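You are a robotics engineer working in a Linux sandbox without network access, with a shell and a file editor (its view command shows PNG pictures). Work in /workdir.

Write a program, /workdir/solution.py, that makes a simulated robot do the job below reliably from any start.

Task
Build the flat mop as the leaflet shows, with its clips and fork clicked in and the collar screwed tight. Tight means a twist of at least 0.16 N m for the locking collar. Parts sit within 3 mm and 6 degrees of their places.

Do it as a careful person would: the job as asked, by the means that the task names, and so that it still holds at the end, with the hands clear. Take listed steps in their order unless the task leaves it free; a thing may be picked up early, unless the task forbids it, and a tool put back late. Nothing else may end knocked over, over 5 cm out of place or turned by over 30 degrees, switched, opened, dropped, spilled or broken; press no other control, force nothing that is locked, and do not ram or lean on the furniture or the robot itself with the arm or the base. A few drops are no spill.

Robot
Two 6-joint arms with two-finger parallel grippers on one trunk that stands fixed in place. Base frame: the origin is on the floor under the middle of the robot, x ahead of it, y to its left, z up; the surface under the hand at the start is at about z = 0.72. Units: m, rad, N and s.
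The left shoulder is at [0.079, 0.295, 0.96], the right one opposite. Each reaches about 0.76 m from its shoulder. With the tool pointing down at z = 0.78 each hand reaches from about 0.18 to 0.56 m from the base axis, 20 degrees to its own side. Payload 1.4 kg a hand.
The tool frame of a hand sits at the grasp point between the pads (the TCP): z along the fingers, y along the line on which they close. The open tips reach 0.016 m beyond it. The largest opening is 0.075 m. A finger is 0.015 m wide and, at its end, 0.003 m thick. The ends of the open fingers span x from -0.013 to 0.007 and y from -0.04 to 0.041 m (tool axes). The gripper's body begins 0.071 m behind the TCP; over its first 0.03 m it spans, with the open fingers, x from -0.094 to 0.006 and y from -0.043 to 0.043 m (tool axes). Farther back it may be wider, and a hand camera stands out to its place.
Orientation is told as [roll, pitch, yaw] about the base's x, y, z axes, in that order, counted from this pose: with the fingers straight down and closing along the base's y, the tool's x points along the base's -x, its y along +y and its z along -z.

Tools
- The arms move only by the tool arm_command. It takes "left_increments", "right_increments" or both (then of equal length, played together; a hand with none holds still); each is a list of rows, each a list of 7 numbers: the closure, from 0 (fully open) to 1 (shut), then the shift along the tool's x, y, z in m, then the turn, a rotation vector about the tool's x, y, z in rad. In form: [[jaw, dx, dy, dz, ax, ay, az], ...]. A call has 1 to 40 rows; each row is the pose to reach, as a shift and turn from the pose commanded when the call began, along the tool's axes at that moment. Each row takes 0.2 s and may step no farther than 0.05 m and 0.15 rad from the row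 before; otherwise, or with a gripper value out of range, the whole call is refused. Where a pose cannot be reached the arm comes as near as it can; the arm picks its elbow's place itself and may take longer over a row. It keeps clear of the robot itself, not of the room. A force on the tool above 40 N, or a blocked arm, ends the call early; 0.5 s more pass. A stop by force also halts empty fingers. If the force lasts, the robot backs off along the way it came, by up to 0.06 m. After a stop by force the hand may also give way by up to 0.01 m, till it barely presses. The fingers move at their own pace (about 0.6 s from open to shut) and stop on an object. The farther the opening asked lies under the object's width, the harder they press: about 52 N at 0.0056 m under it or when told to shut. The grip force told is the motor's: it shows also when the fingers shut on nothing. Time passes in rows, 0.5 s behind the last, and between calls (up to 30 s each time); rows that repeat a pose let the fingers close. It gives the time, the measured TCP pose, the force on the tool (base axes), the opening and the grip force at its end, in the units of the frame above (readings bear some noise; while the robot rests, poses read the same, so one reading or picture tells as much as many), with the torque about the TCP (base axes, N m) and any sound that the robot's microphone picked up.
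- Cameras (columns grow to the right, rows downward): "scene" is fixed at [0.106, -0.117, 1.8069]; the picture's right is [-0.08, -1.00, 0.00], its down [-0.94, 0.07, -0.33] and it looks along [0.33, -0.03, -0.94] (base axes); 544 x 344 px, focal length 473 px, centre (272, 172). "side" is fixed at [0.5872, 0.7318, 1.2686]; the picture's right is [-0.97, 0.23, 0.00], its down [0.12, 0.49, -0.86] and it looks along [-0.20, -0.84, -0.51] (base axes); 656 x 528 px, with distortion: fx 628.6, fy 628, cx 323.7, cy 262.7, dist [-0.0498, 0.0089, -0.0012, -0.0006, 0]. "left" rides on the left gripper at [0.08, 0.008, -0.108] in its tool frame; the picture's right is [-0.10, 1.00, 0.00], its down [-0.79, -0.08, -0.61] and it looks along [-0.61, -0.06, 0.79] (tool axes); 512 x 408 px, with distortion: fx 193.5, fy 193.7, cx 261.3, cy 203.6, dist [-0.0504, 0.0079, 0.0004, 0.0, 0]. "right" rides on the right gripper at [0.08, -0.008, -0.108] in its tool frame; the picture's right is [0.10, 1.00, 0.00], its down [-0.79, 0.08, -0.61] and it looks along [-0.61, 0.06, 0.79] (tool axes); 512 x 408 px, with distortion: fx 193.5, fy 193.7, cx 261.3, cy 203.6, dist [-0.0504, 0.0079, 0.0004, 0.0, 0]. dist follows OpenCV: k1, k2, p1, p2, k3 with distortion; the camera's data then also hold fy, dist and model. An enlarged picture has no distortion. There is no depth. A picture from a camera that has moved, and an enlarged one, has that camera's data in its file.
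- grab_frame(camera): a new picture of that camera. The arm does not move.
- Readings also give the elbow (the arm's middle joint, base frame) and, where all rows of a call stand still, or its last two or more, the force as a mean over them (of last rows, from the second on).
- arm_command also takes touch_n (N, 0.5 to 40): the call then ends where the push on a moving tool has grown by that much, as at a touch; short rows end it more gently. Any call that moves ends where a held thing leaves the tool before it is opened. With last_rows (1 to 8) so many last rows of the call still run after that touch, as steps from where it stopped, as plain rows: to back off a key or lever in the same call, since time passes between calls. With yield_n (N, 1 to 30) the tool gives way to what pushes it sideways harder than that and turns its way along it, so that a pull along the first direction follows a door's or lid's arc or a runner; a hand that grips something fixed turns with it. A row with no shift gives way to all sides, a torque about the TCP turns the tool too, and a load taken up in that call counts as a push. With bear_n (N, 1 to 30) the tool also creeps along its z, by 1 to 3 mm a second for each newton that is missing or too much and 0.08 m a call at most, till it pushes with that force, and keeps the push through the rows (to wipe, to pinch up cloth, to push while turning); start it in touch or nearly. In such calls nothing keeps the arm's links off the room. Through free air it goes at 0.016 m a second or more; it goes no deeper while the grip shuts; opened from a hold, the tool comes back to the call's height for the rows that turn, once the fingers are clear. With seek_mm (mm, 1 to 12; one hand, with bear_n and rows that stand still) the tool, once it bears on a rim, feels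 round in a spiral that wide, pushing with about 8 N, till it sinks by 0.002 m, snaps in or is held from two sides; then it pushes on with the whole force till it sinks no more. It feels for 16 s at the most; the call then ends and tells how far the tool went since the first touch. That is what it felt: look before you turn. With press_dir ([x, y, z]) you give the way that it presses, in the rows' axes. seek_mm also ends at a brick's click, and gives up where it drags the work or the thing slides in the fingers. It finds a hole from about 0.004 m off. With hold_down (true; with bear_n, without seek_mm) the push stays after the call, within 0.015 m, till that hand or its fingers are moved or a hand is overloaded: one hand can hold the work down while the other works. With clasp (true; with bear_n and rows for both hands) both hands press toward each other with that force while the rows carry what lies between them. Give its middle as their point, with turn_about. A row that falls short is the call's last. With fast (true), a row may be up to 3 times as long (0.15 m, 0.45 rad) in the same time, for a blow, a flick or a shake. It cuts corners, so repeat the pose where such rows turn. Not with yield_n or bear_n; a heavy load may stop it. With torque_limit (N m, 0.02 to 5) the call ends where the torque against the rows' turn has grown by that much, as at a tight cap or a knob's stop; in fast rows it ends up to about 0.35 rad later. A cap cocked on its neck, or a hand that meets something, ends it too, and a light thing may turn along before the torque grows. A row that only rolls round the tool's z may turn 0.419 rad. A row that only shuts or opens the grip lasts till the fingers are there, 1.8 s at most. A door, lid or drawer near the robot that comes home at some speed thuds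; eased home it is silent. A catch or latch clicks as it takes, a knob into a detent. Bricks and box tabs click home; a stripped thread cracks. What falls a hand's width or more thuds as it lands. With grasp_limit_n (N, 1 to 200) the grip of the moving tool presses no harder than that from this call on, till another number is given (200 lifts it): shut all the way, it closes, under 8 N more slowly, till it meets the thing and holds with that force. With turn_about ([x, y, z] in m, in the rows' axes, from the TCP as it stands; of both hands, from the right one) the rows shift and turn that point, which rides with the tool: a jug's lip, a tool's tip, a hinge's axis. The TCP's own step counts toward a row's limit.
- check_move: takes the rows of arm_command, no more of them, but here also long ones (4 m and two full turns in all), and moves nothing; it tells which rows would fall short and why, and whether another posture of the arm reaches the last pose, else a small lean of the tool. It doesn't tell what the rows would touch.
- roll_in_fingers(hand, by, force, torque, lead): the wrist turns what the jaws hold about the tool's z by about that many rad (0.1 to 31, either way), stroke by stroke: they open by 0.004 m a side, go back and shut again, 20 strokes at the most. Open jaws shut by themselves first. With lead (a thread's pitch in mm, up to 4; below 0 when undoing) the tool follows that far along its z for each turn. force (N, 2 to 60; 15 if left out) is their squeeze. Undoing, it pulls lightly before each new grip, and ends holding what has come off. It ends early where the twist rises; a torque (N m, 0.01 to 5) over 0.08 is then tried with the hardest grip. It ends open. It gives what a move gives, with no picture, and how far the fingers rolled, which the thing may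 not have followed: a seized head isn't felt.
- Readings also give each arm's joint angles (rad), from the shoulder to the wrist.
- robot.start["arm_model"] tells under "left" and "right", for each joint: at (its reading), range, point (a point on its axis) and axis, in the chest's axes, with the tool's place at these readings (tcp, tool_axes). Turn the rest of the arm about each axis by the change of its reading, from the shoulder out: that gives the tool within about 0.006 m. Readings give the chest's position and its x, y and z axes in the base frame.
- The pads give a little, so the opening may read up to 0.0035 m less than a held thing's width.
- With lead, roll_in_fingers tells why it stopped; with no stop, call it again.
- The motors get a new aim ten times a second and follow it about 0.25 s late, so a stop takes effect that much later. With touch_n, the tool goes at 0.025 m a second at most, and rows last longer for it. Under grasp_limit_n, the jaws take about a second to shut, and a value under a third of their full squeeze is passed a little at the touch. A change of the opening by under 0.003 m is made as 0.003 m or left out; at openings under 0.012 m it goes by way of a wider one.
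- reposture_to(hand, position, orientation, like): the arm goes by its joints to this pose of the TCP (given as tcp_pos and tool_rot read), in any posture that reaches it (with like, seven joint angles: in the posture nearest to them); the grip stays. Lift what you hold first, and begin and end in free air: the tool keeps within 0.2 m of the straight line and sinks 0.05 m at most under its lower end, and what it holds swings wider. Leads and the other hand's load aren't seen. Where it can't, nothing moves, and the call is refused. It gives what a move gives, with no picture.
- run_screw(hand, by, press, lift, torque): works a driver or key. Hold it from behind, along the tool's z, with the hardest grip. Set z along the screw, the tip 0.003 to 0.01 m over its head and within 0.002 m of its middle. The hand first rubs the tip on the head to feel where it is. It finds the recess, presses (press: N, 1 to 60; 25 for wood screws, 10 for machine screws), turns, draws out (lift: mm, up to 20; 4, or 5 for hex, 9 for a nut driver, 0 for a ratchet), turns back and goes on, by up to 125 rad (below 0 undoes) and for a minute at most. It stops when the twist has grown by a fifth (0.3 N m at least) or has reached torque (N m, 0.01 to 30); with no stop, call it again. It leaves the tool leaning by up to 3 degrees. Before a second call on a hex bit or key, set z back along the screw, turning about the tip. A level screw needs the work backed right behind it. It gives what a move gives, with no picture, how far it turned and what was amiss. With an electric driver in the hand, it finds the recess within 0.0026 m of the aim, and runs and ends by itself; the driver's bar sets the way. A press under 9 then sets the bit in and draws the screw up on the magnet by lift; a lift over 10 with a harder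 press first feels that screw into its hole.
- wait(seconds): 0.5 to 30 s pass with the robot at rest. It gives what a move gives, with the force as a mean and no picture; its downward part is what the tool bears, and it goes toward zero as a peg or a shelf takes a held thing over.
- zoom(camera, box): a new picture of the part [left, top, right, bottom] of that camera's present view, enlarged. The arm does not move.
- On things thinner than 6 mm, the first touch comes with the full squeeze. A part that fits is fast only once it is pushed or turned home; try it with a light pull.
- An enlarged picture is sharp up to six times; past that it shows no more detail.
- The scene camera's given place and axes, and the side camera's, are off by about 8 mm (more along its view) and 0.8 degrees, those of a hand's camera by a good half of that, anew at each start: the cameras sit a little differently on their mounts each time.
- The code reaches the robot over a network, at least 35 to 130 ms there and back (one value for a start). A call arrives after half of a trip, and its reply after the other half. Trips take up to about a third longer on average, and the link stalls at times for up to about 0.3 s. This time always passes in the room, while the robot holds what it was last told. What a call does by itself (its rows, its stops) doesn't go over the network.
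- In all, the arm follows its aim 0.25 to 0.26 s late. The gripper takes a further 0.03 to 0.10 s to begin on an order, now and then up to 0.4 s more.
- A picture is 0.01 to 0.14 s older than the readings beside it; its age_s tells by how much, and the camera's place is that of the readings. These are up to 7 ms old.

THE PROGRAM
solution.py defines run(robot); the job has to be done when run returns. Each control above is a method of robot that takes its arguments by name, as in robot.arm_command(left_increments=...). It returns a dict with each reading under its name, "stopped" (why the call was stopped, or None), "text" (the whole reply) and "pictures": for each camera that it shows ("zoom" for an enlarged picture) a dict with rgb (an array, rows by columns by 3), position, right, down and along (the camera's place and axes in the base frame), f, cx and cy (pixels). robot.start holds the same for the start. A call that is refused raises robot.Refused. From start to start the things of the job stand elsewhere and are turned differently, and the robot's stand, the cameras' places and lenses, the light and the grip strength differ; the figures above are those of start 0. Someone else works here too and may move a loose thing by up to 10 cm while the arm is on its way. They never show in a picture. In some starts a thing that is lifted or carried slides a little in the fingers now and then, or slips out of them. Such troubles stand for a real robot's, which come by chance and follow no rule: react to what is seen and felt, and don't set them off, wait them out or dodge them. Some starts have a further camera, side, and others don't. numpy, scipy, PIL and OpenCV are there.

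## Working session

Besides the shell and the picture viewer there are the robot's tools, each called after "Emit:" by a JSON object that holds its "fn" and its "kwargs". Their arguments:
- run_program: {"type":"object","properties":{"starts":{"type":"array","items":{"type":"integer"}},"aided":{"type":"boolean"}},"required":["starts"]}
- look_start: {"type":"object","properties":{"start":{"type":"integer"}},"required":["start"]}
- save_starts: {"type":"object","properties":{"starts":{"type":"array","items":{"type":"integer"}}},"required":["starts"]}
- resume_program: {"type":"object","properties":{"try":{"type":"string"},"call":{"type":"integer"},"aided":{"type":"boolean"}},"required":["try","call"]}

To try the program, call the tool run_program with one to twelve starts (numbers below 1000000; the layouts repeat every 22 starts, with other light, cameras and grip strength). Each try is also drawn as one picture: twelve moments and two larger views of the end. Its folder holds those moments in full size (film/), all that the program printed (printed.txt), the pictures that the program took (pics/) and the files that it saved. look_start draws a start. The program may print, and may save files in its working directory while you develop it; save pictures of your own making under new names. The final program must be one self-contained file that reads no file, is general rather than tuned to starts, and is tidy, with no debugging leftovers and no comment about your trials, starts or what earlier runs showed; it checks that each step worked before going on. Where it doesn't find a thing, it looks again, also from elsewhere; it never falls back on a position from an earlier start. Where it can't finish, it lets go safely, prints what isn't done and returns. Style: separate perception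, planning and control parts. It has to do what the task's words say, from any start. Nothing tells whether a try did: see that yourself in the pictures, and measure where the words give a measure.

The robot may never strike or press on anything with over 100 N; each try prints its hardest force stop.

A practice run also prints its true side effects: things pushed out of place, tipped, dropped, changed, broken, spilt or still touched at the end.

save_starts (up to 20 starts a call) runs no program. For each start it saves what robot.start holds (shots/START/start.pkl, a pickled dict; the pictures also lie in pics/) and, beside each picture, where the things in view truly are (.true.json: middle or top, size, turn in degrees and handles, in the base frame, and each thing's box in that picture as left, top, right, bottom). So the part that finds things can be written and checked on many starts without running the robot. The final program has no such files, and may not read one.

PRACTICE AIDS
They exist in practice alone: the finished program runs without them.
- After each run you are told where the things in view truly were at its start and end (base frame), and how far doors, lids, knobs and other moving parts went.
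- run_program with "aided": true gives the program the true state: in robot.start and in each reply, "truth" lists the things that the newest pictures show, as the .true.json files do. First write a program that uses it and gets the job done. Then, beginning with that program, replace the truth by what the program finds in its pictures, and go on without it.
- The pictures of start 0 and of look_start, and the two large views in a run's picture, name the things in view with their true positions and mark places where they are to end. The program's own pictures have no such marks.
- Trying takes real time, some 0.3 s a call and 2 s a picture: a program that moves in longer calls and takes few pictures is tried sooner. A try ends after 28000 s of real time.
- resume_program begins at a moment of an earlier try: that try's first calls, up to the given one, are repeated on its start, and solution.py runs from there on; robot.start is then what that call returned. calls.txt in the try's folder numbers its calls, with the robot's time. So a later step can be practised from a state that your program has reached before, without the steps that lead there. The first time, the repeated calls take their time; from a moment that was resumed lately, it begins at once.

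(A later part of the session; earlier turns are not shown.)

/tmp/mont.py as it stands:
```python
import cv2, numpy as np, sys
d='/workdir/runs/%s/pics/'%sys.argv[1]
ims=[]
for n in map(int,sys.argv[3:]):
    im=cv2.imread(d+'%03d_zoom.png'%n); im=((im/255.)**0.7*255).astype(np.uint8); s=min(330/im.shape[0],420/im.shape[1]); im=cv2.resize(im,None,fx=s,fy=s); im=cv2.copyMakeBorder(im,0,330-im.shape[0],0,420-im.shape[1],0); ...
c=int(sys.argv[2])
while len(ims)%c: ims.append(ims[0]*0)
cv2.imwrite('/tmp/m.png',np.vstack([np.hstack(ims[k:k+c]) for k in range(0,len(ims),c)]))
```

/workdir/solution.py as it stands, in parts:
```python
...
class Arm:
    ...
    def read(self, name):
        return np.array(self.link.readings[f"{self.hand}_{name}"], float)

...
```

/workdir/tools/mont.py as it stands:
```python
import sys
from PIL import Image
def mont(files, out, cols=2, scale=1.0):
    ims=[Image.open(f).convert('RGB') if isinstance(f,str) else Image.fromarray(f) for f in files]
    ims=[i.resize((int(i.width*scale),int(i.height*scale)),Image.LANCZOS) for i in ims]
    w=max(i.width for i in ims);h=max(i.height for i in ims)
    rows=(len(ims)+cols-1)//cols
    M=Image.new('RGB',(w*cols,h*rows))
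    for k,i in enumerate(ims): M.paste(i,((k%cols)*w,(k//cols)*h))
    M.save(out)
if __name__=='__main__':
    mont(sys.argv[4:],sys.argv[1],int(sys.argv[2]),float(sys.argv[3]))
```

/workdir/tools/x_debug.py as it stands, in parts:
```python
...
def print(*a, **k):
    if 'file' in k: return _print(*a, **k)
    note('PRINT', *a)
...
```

View /workdir/runs/110_start226/film.png

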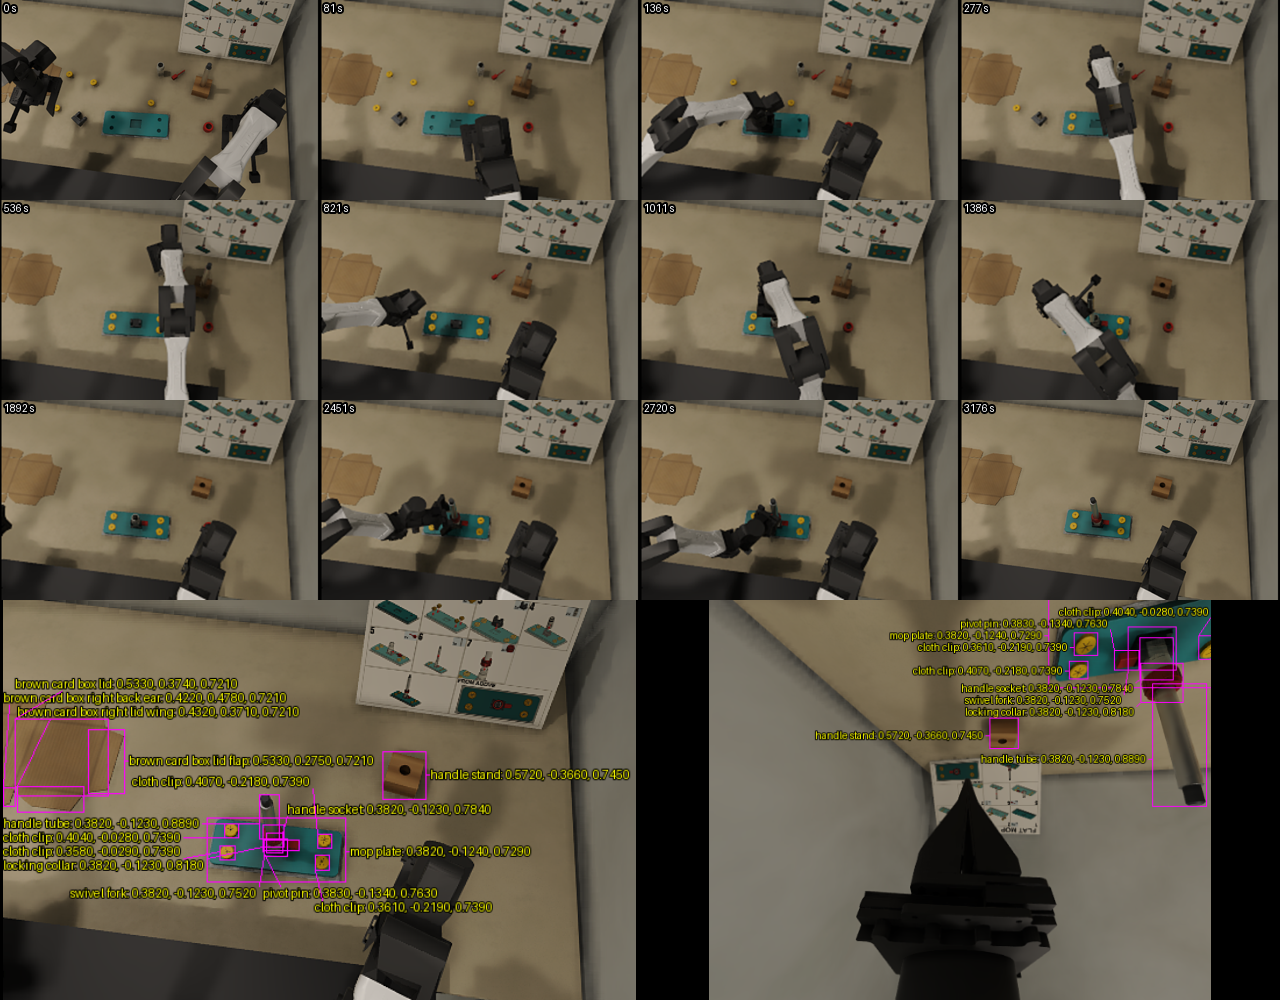

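```bash
cd /workdir; ls runs/110_start226/pics | grep png | sort -n | awk -F_ '{print $1+0}' > /tmp/l; wc -l < /tmp/l; tail -45 /tmp/l | tr '\n' ' '; echo; tail -110 runs/110_start226/calls.txt | awk '{printf "%s %s %s; ", $1,$2,substr($4,1,1)}'; python /tmp/mont.py 110_start226 5 $(tail -20 /tmp/l); cp /tmp/m.png /tmp/m_end.png; python /tmp/mont.py 110_start226 5 $(awk '$1>800' /tmp/l | head -20); cp /tmp/m.png /tmp/m_tube.png
```

```text
490
1524 1526 1528 1530 1532 1538 1540 1542 1544 1552 1553 1558 1578 1580 1604 1628 1654 1679 1704 1730 1759 1785 1809 1835 1861 1886 1900 1924 1925 1930 1944 1955 1956 1960 1967 1968 1972 1978 1979 1983 1989 1990 1994 2001 2002 
1817 2966.5 a; 1818 2967.9 a; 1819 2969.9 a; 1820 2971.3 a; 1821 2972.7 a; 1822 2973.7 a; 1823 2975.9 a; 1824 2976.0 z; 1825 2978.5 a; 1826 2980.7 a; 1827 2982.9 a; 1828 2985.1 a; 1829 2987.3 a; 1830 2988.8 a; 1831 2991.0 a; 1832 2992.4 a; 1833 2993.8 a; 1834 2995.2 a; 1835 2996.6 a; 1836 2998.0 a; 1837 3000.1 a; 1838 3002.7 a; 1839 3005.6 a; 1840 3007.0 a; 1841 3008.4 a; 1842 3009.4 a; 1843 3011.2 a; 1844 3013.8 a; 1845 3018.2 a; 1846 3021.6 a; 1847 3021.7 z; 1848 3022.0 z; 1849 3025.9 a; 1850 3027.0 a; 1851 3040.9 a; 1852 3043.1 a; 1853 3043.2 z; 1854 3045.7 a; 1855 3047.9 a; 1856 3050.1 a; 1857 3052.3 a; 1858 3053.5 a; 1859 3055.8 a; 1860 3057.2 a; 1861 3059.8 a; 1862 3060.8 a; 1863 3062.6 a; 1864 3064.0 a; 1865 3065.5 a; 1866 3067.7 a; 1867 3067.8 z; 1868 3070.2 a; 1869 3072.2 a; 1870 3073.8 a; 1871 3075.9 a; 1872 3077.6 a; 1873 3080.4 a; 1874 3081.4 a; 1875 3083.2 a; 1876 3098.4 a; 1877 3102.5 a; 1878 3102.6 z; 1879 3102.9 z; 1880 3104.5 a; 1881 3109.7 a; 1882 3111.9 a; 1883 3112.0 z; 1884 3114.4 a; 1885 3116.7 a; 1886 3119.5 a; 1887 3120.9 a; 1888 3122.3 a; 1889 3124.1 a; 1890 3124.2 z; 1891 3124.5 z; 1892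 3125.7 a; 1893 3127.2 a; 1894 3129.4 a; 1895 3129.5 z; 1896 3131.9 a; 1897 3134.8 a; 1898 3136.2 a; 1899 3137.6 a; 1900 3139.4 a; 1901 3139.4 z; 1902 3139.9 z; 1903 3141.1 a; 1904 3142.6 a; 1905 3144.8 a; 1906 3144.9 z; 1907 3147.3 a; 1908 3150.2 a; 1909 3151.6 a; 1910 3153.0 a; 1911 3154.8 a; 1912 3154.9 z; 1913 3155.3 z; 1914 3156.4 a; 1915 3157.9 a; 1916 3160.1 a; 1917 3160.2 z; 1918 3162.7 a; 1919 3164.9 a; 1920 3167.7 a; 1921 3169.1 a; 1922 3170.5 a; 1923 3172.3 a; 1924 3172.4 z; 1925 3172.8 z; 1926 3176.2 a; 
```

View /tmp/m_end.png

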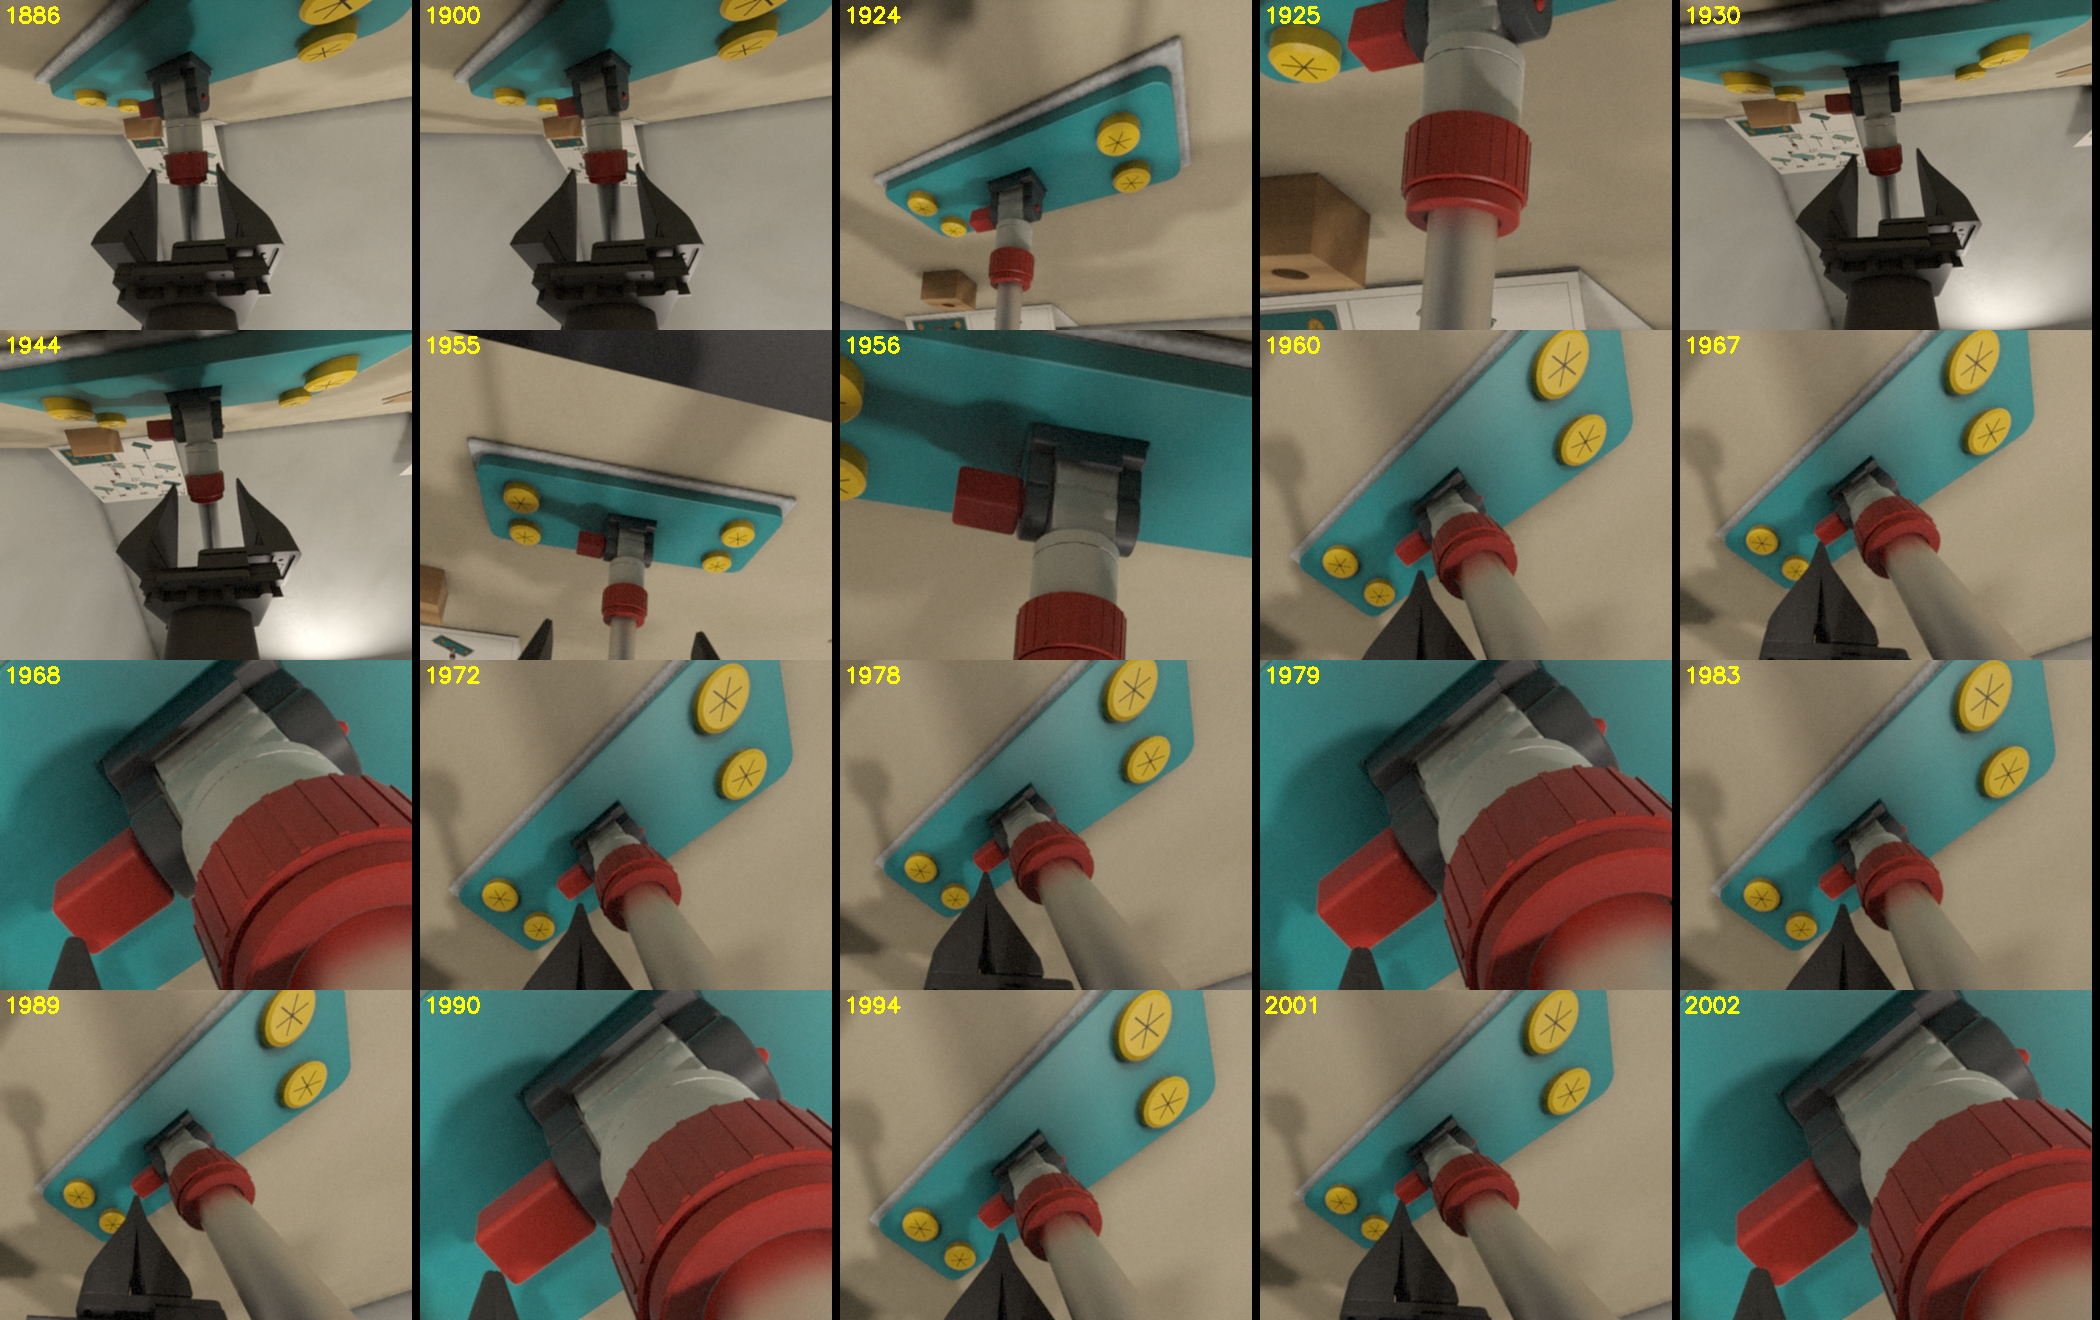

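View /tmp/m_tube.png

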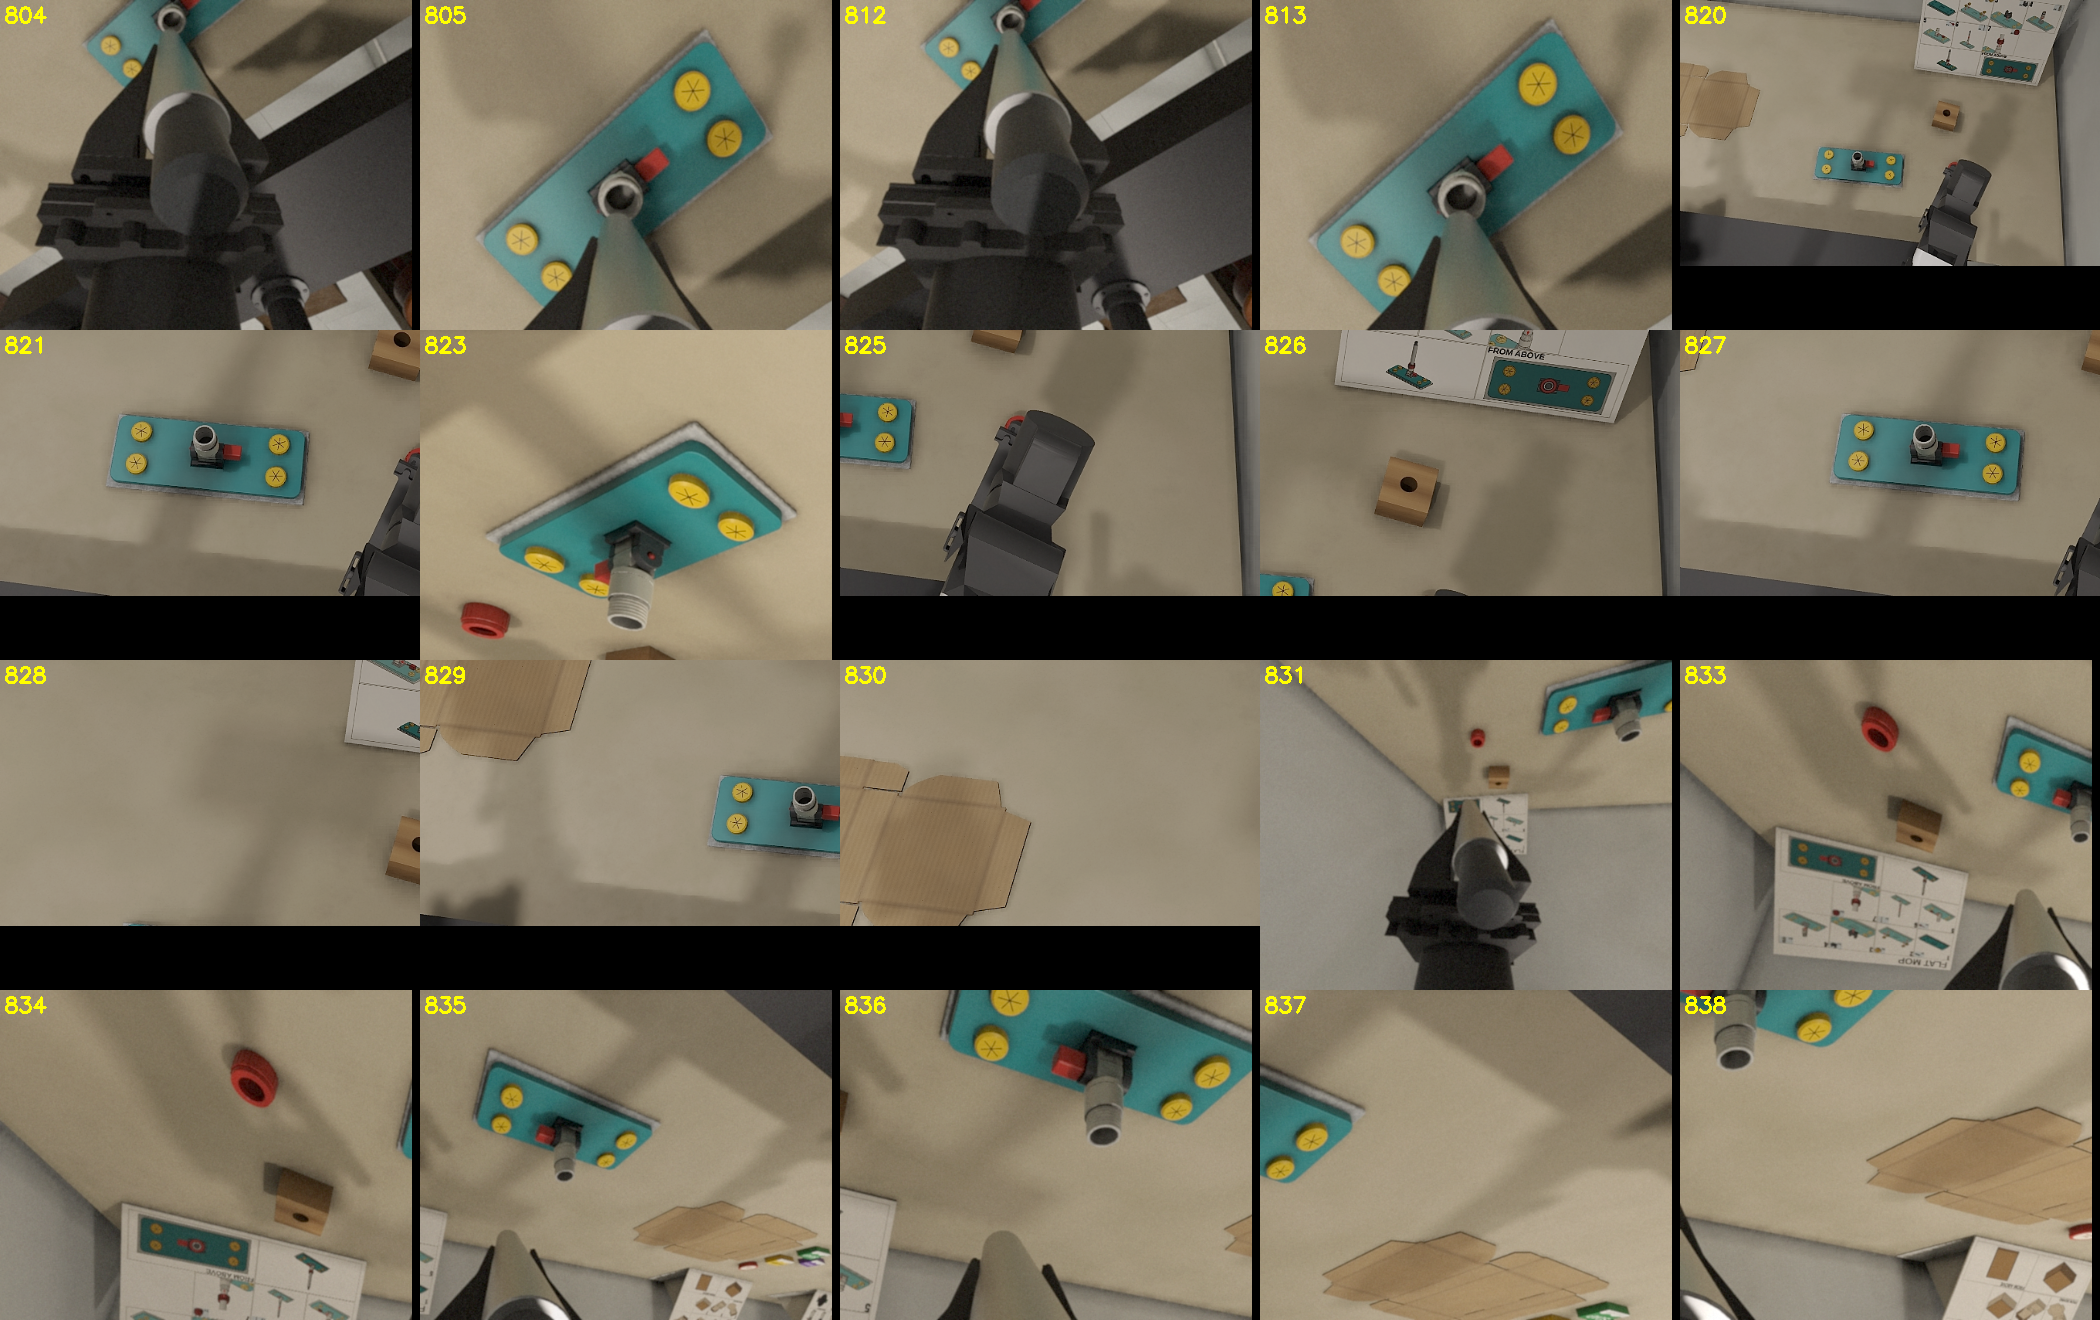

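```bash
cd /workdir; python /tmp/mont.py 110_start226 6 $(awk '$1>385 && $1<520' /tmp/l | awk 'NR%2==0' | head -24); cmp solution.py final_110.py && echo "solution.py = last tried build"; python tools/lint.py solution.py; grep -nE "note\(|checkpoint|pickle|open\(|truth|_seated\(view, step, plate @ seat, fit|#.*(start|trial|run )" solution.py | head; sed -n 1,25p solution.py
```

```text
solution.py = last tried build
unused top run
2964 lines; over 120: 0 over 125: 0 max 120
"""Builds the flat mop with two arms: clips, fork, socket, pin, tube and collar.

The file has four parts: geometry and part models, perception, planning and control.
Poses are 4 x 4 matrices; units are m, rad, N and s.
"""
import itertools
import re
from contextlib import contextmanager, nullcontext, suppress
from copy import copy
from dataclasses import dataclass, field, replace
from functools import cached_property

import cv2
import numpy as np
from scipy.sparse.csgraph import dijkstra
from scipy.spatial import ConvexHull
from scipy.spatial.distance import cdist
from scipy.spatial.transform import Rotation

MM = 1e-3
DEG = np.pi / 180
X, Y, Z = np.eye(3)
TABLE_Z = 0.72
```

View /tmp/m.png

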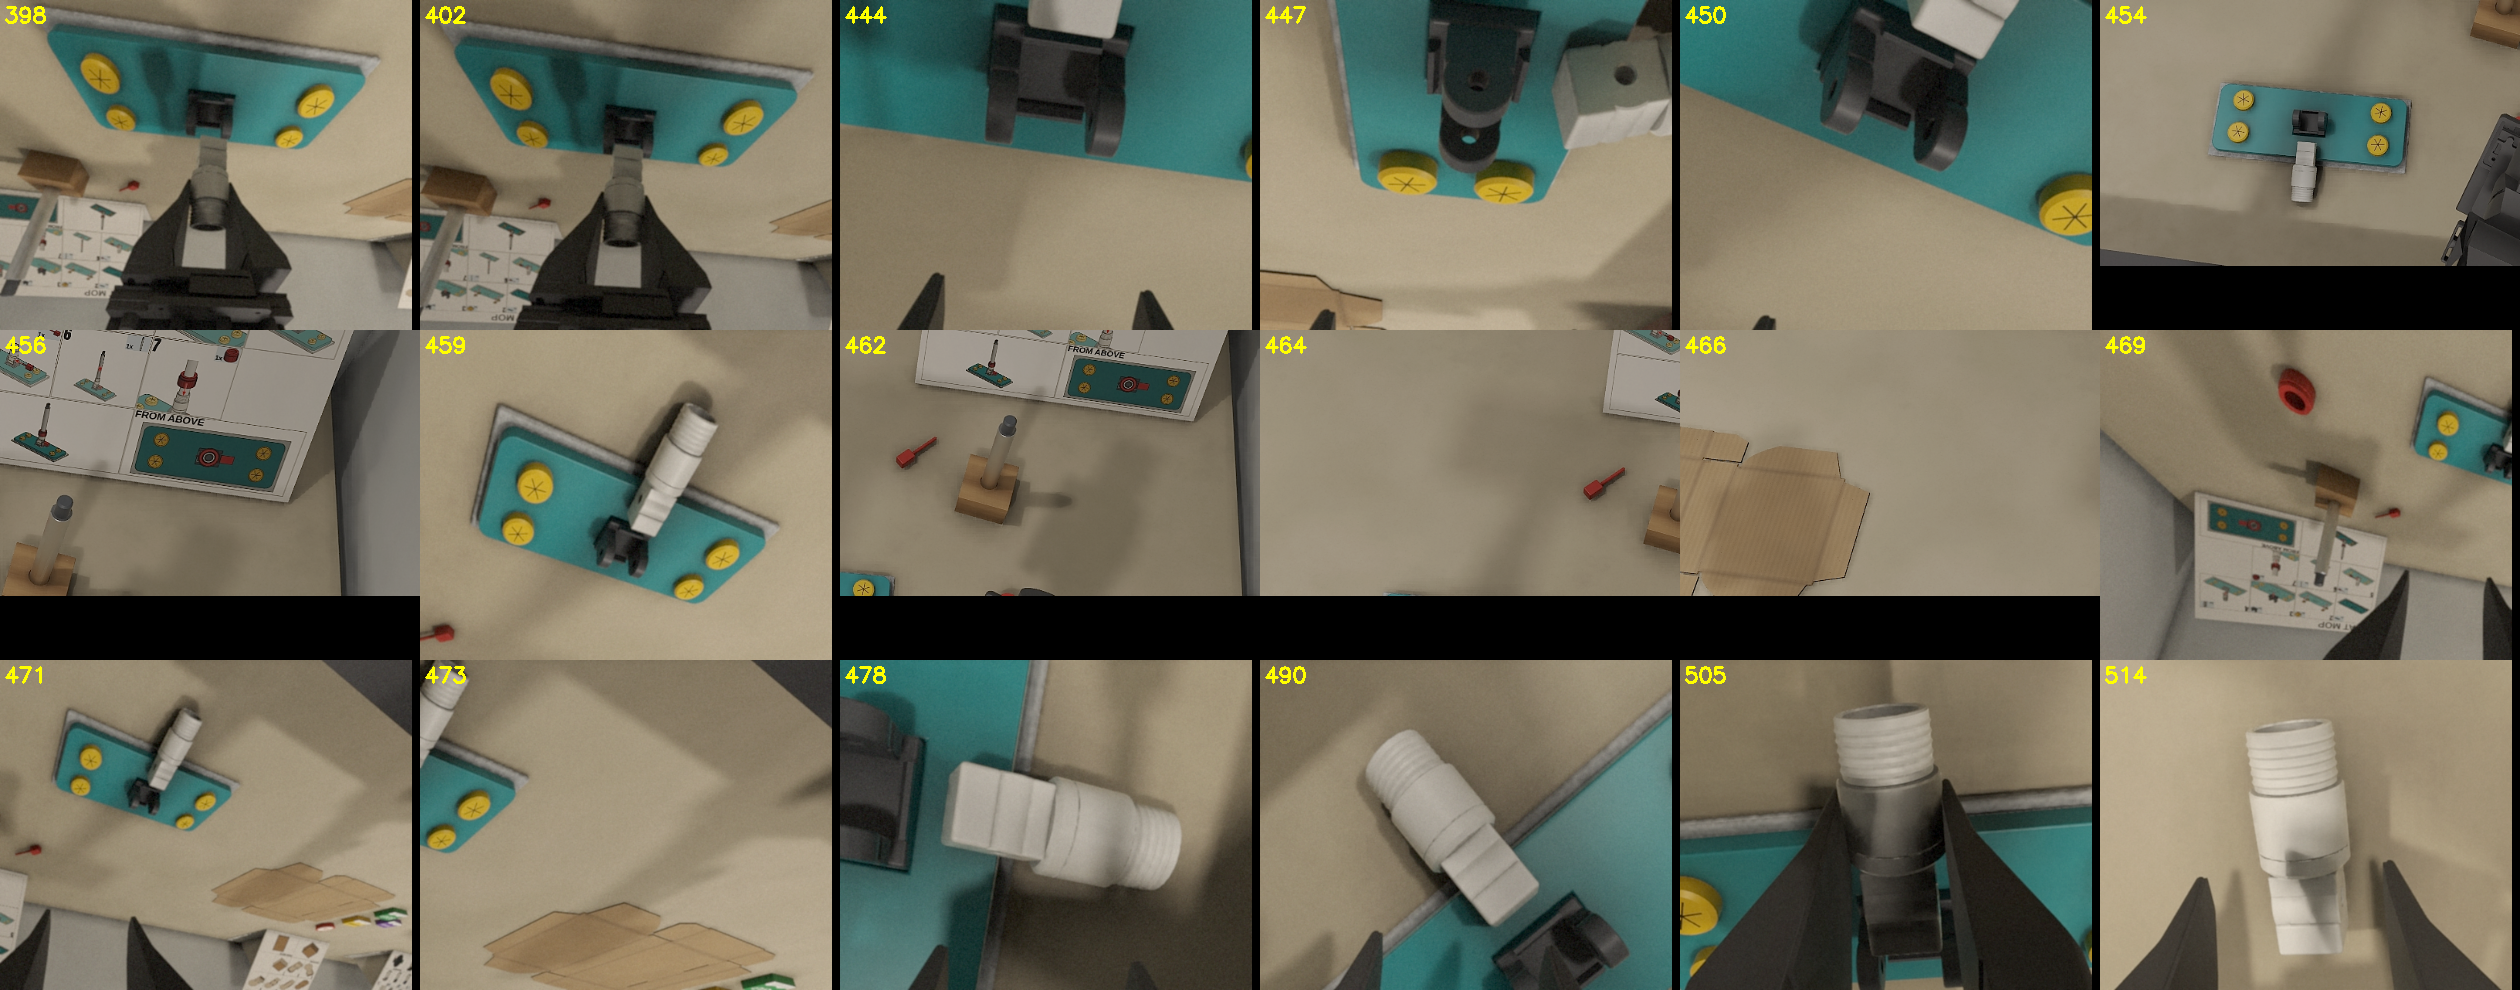

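```bash
cd /workdir && cmp solution.py final_110.py && echo identical && python3 -c "import ast;ast.parse(open('solution.py').read());print('parses')" && wc -l solution.py && grep -nE "open\(|imwrite|np\.save|pickle|truth" solution.py | head
```

```text
identical
parses
2963 solution.py
```

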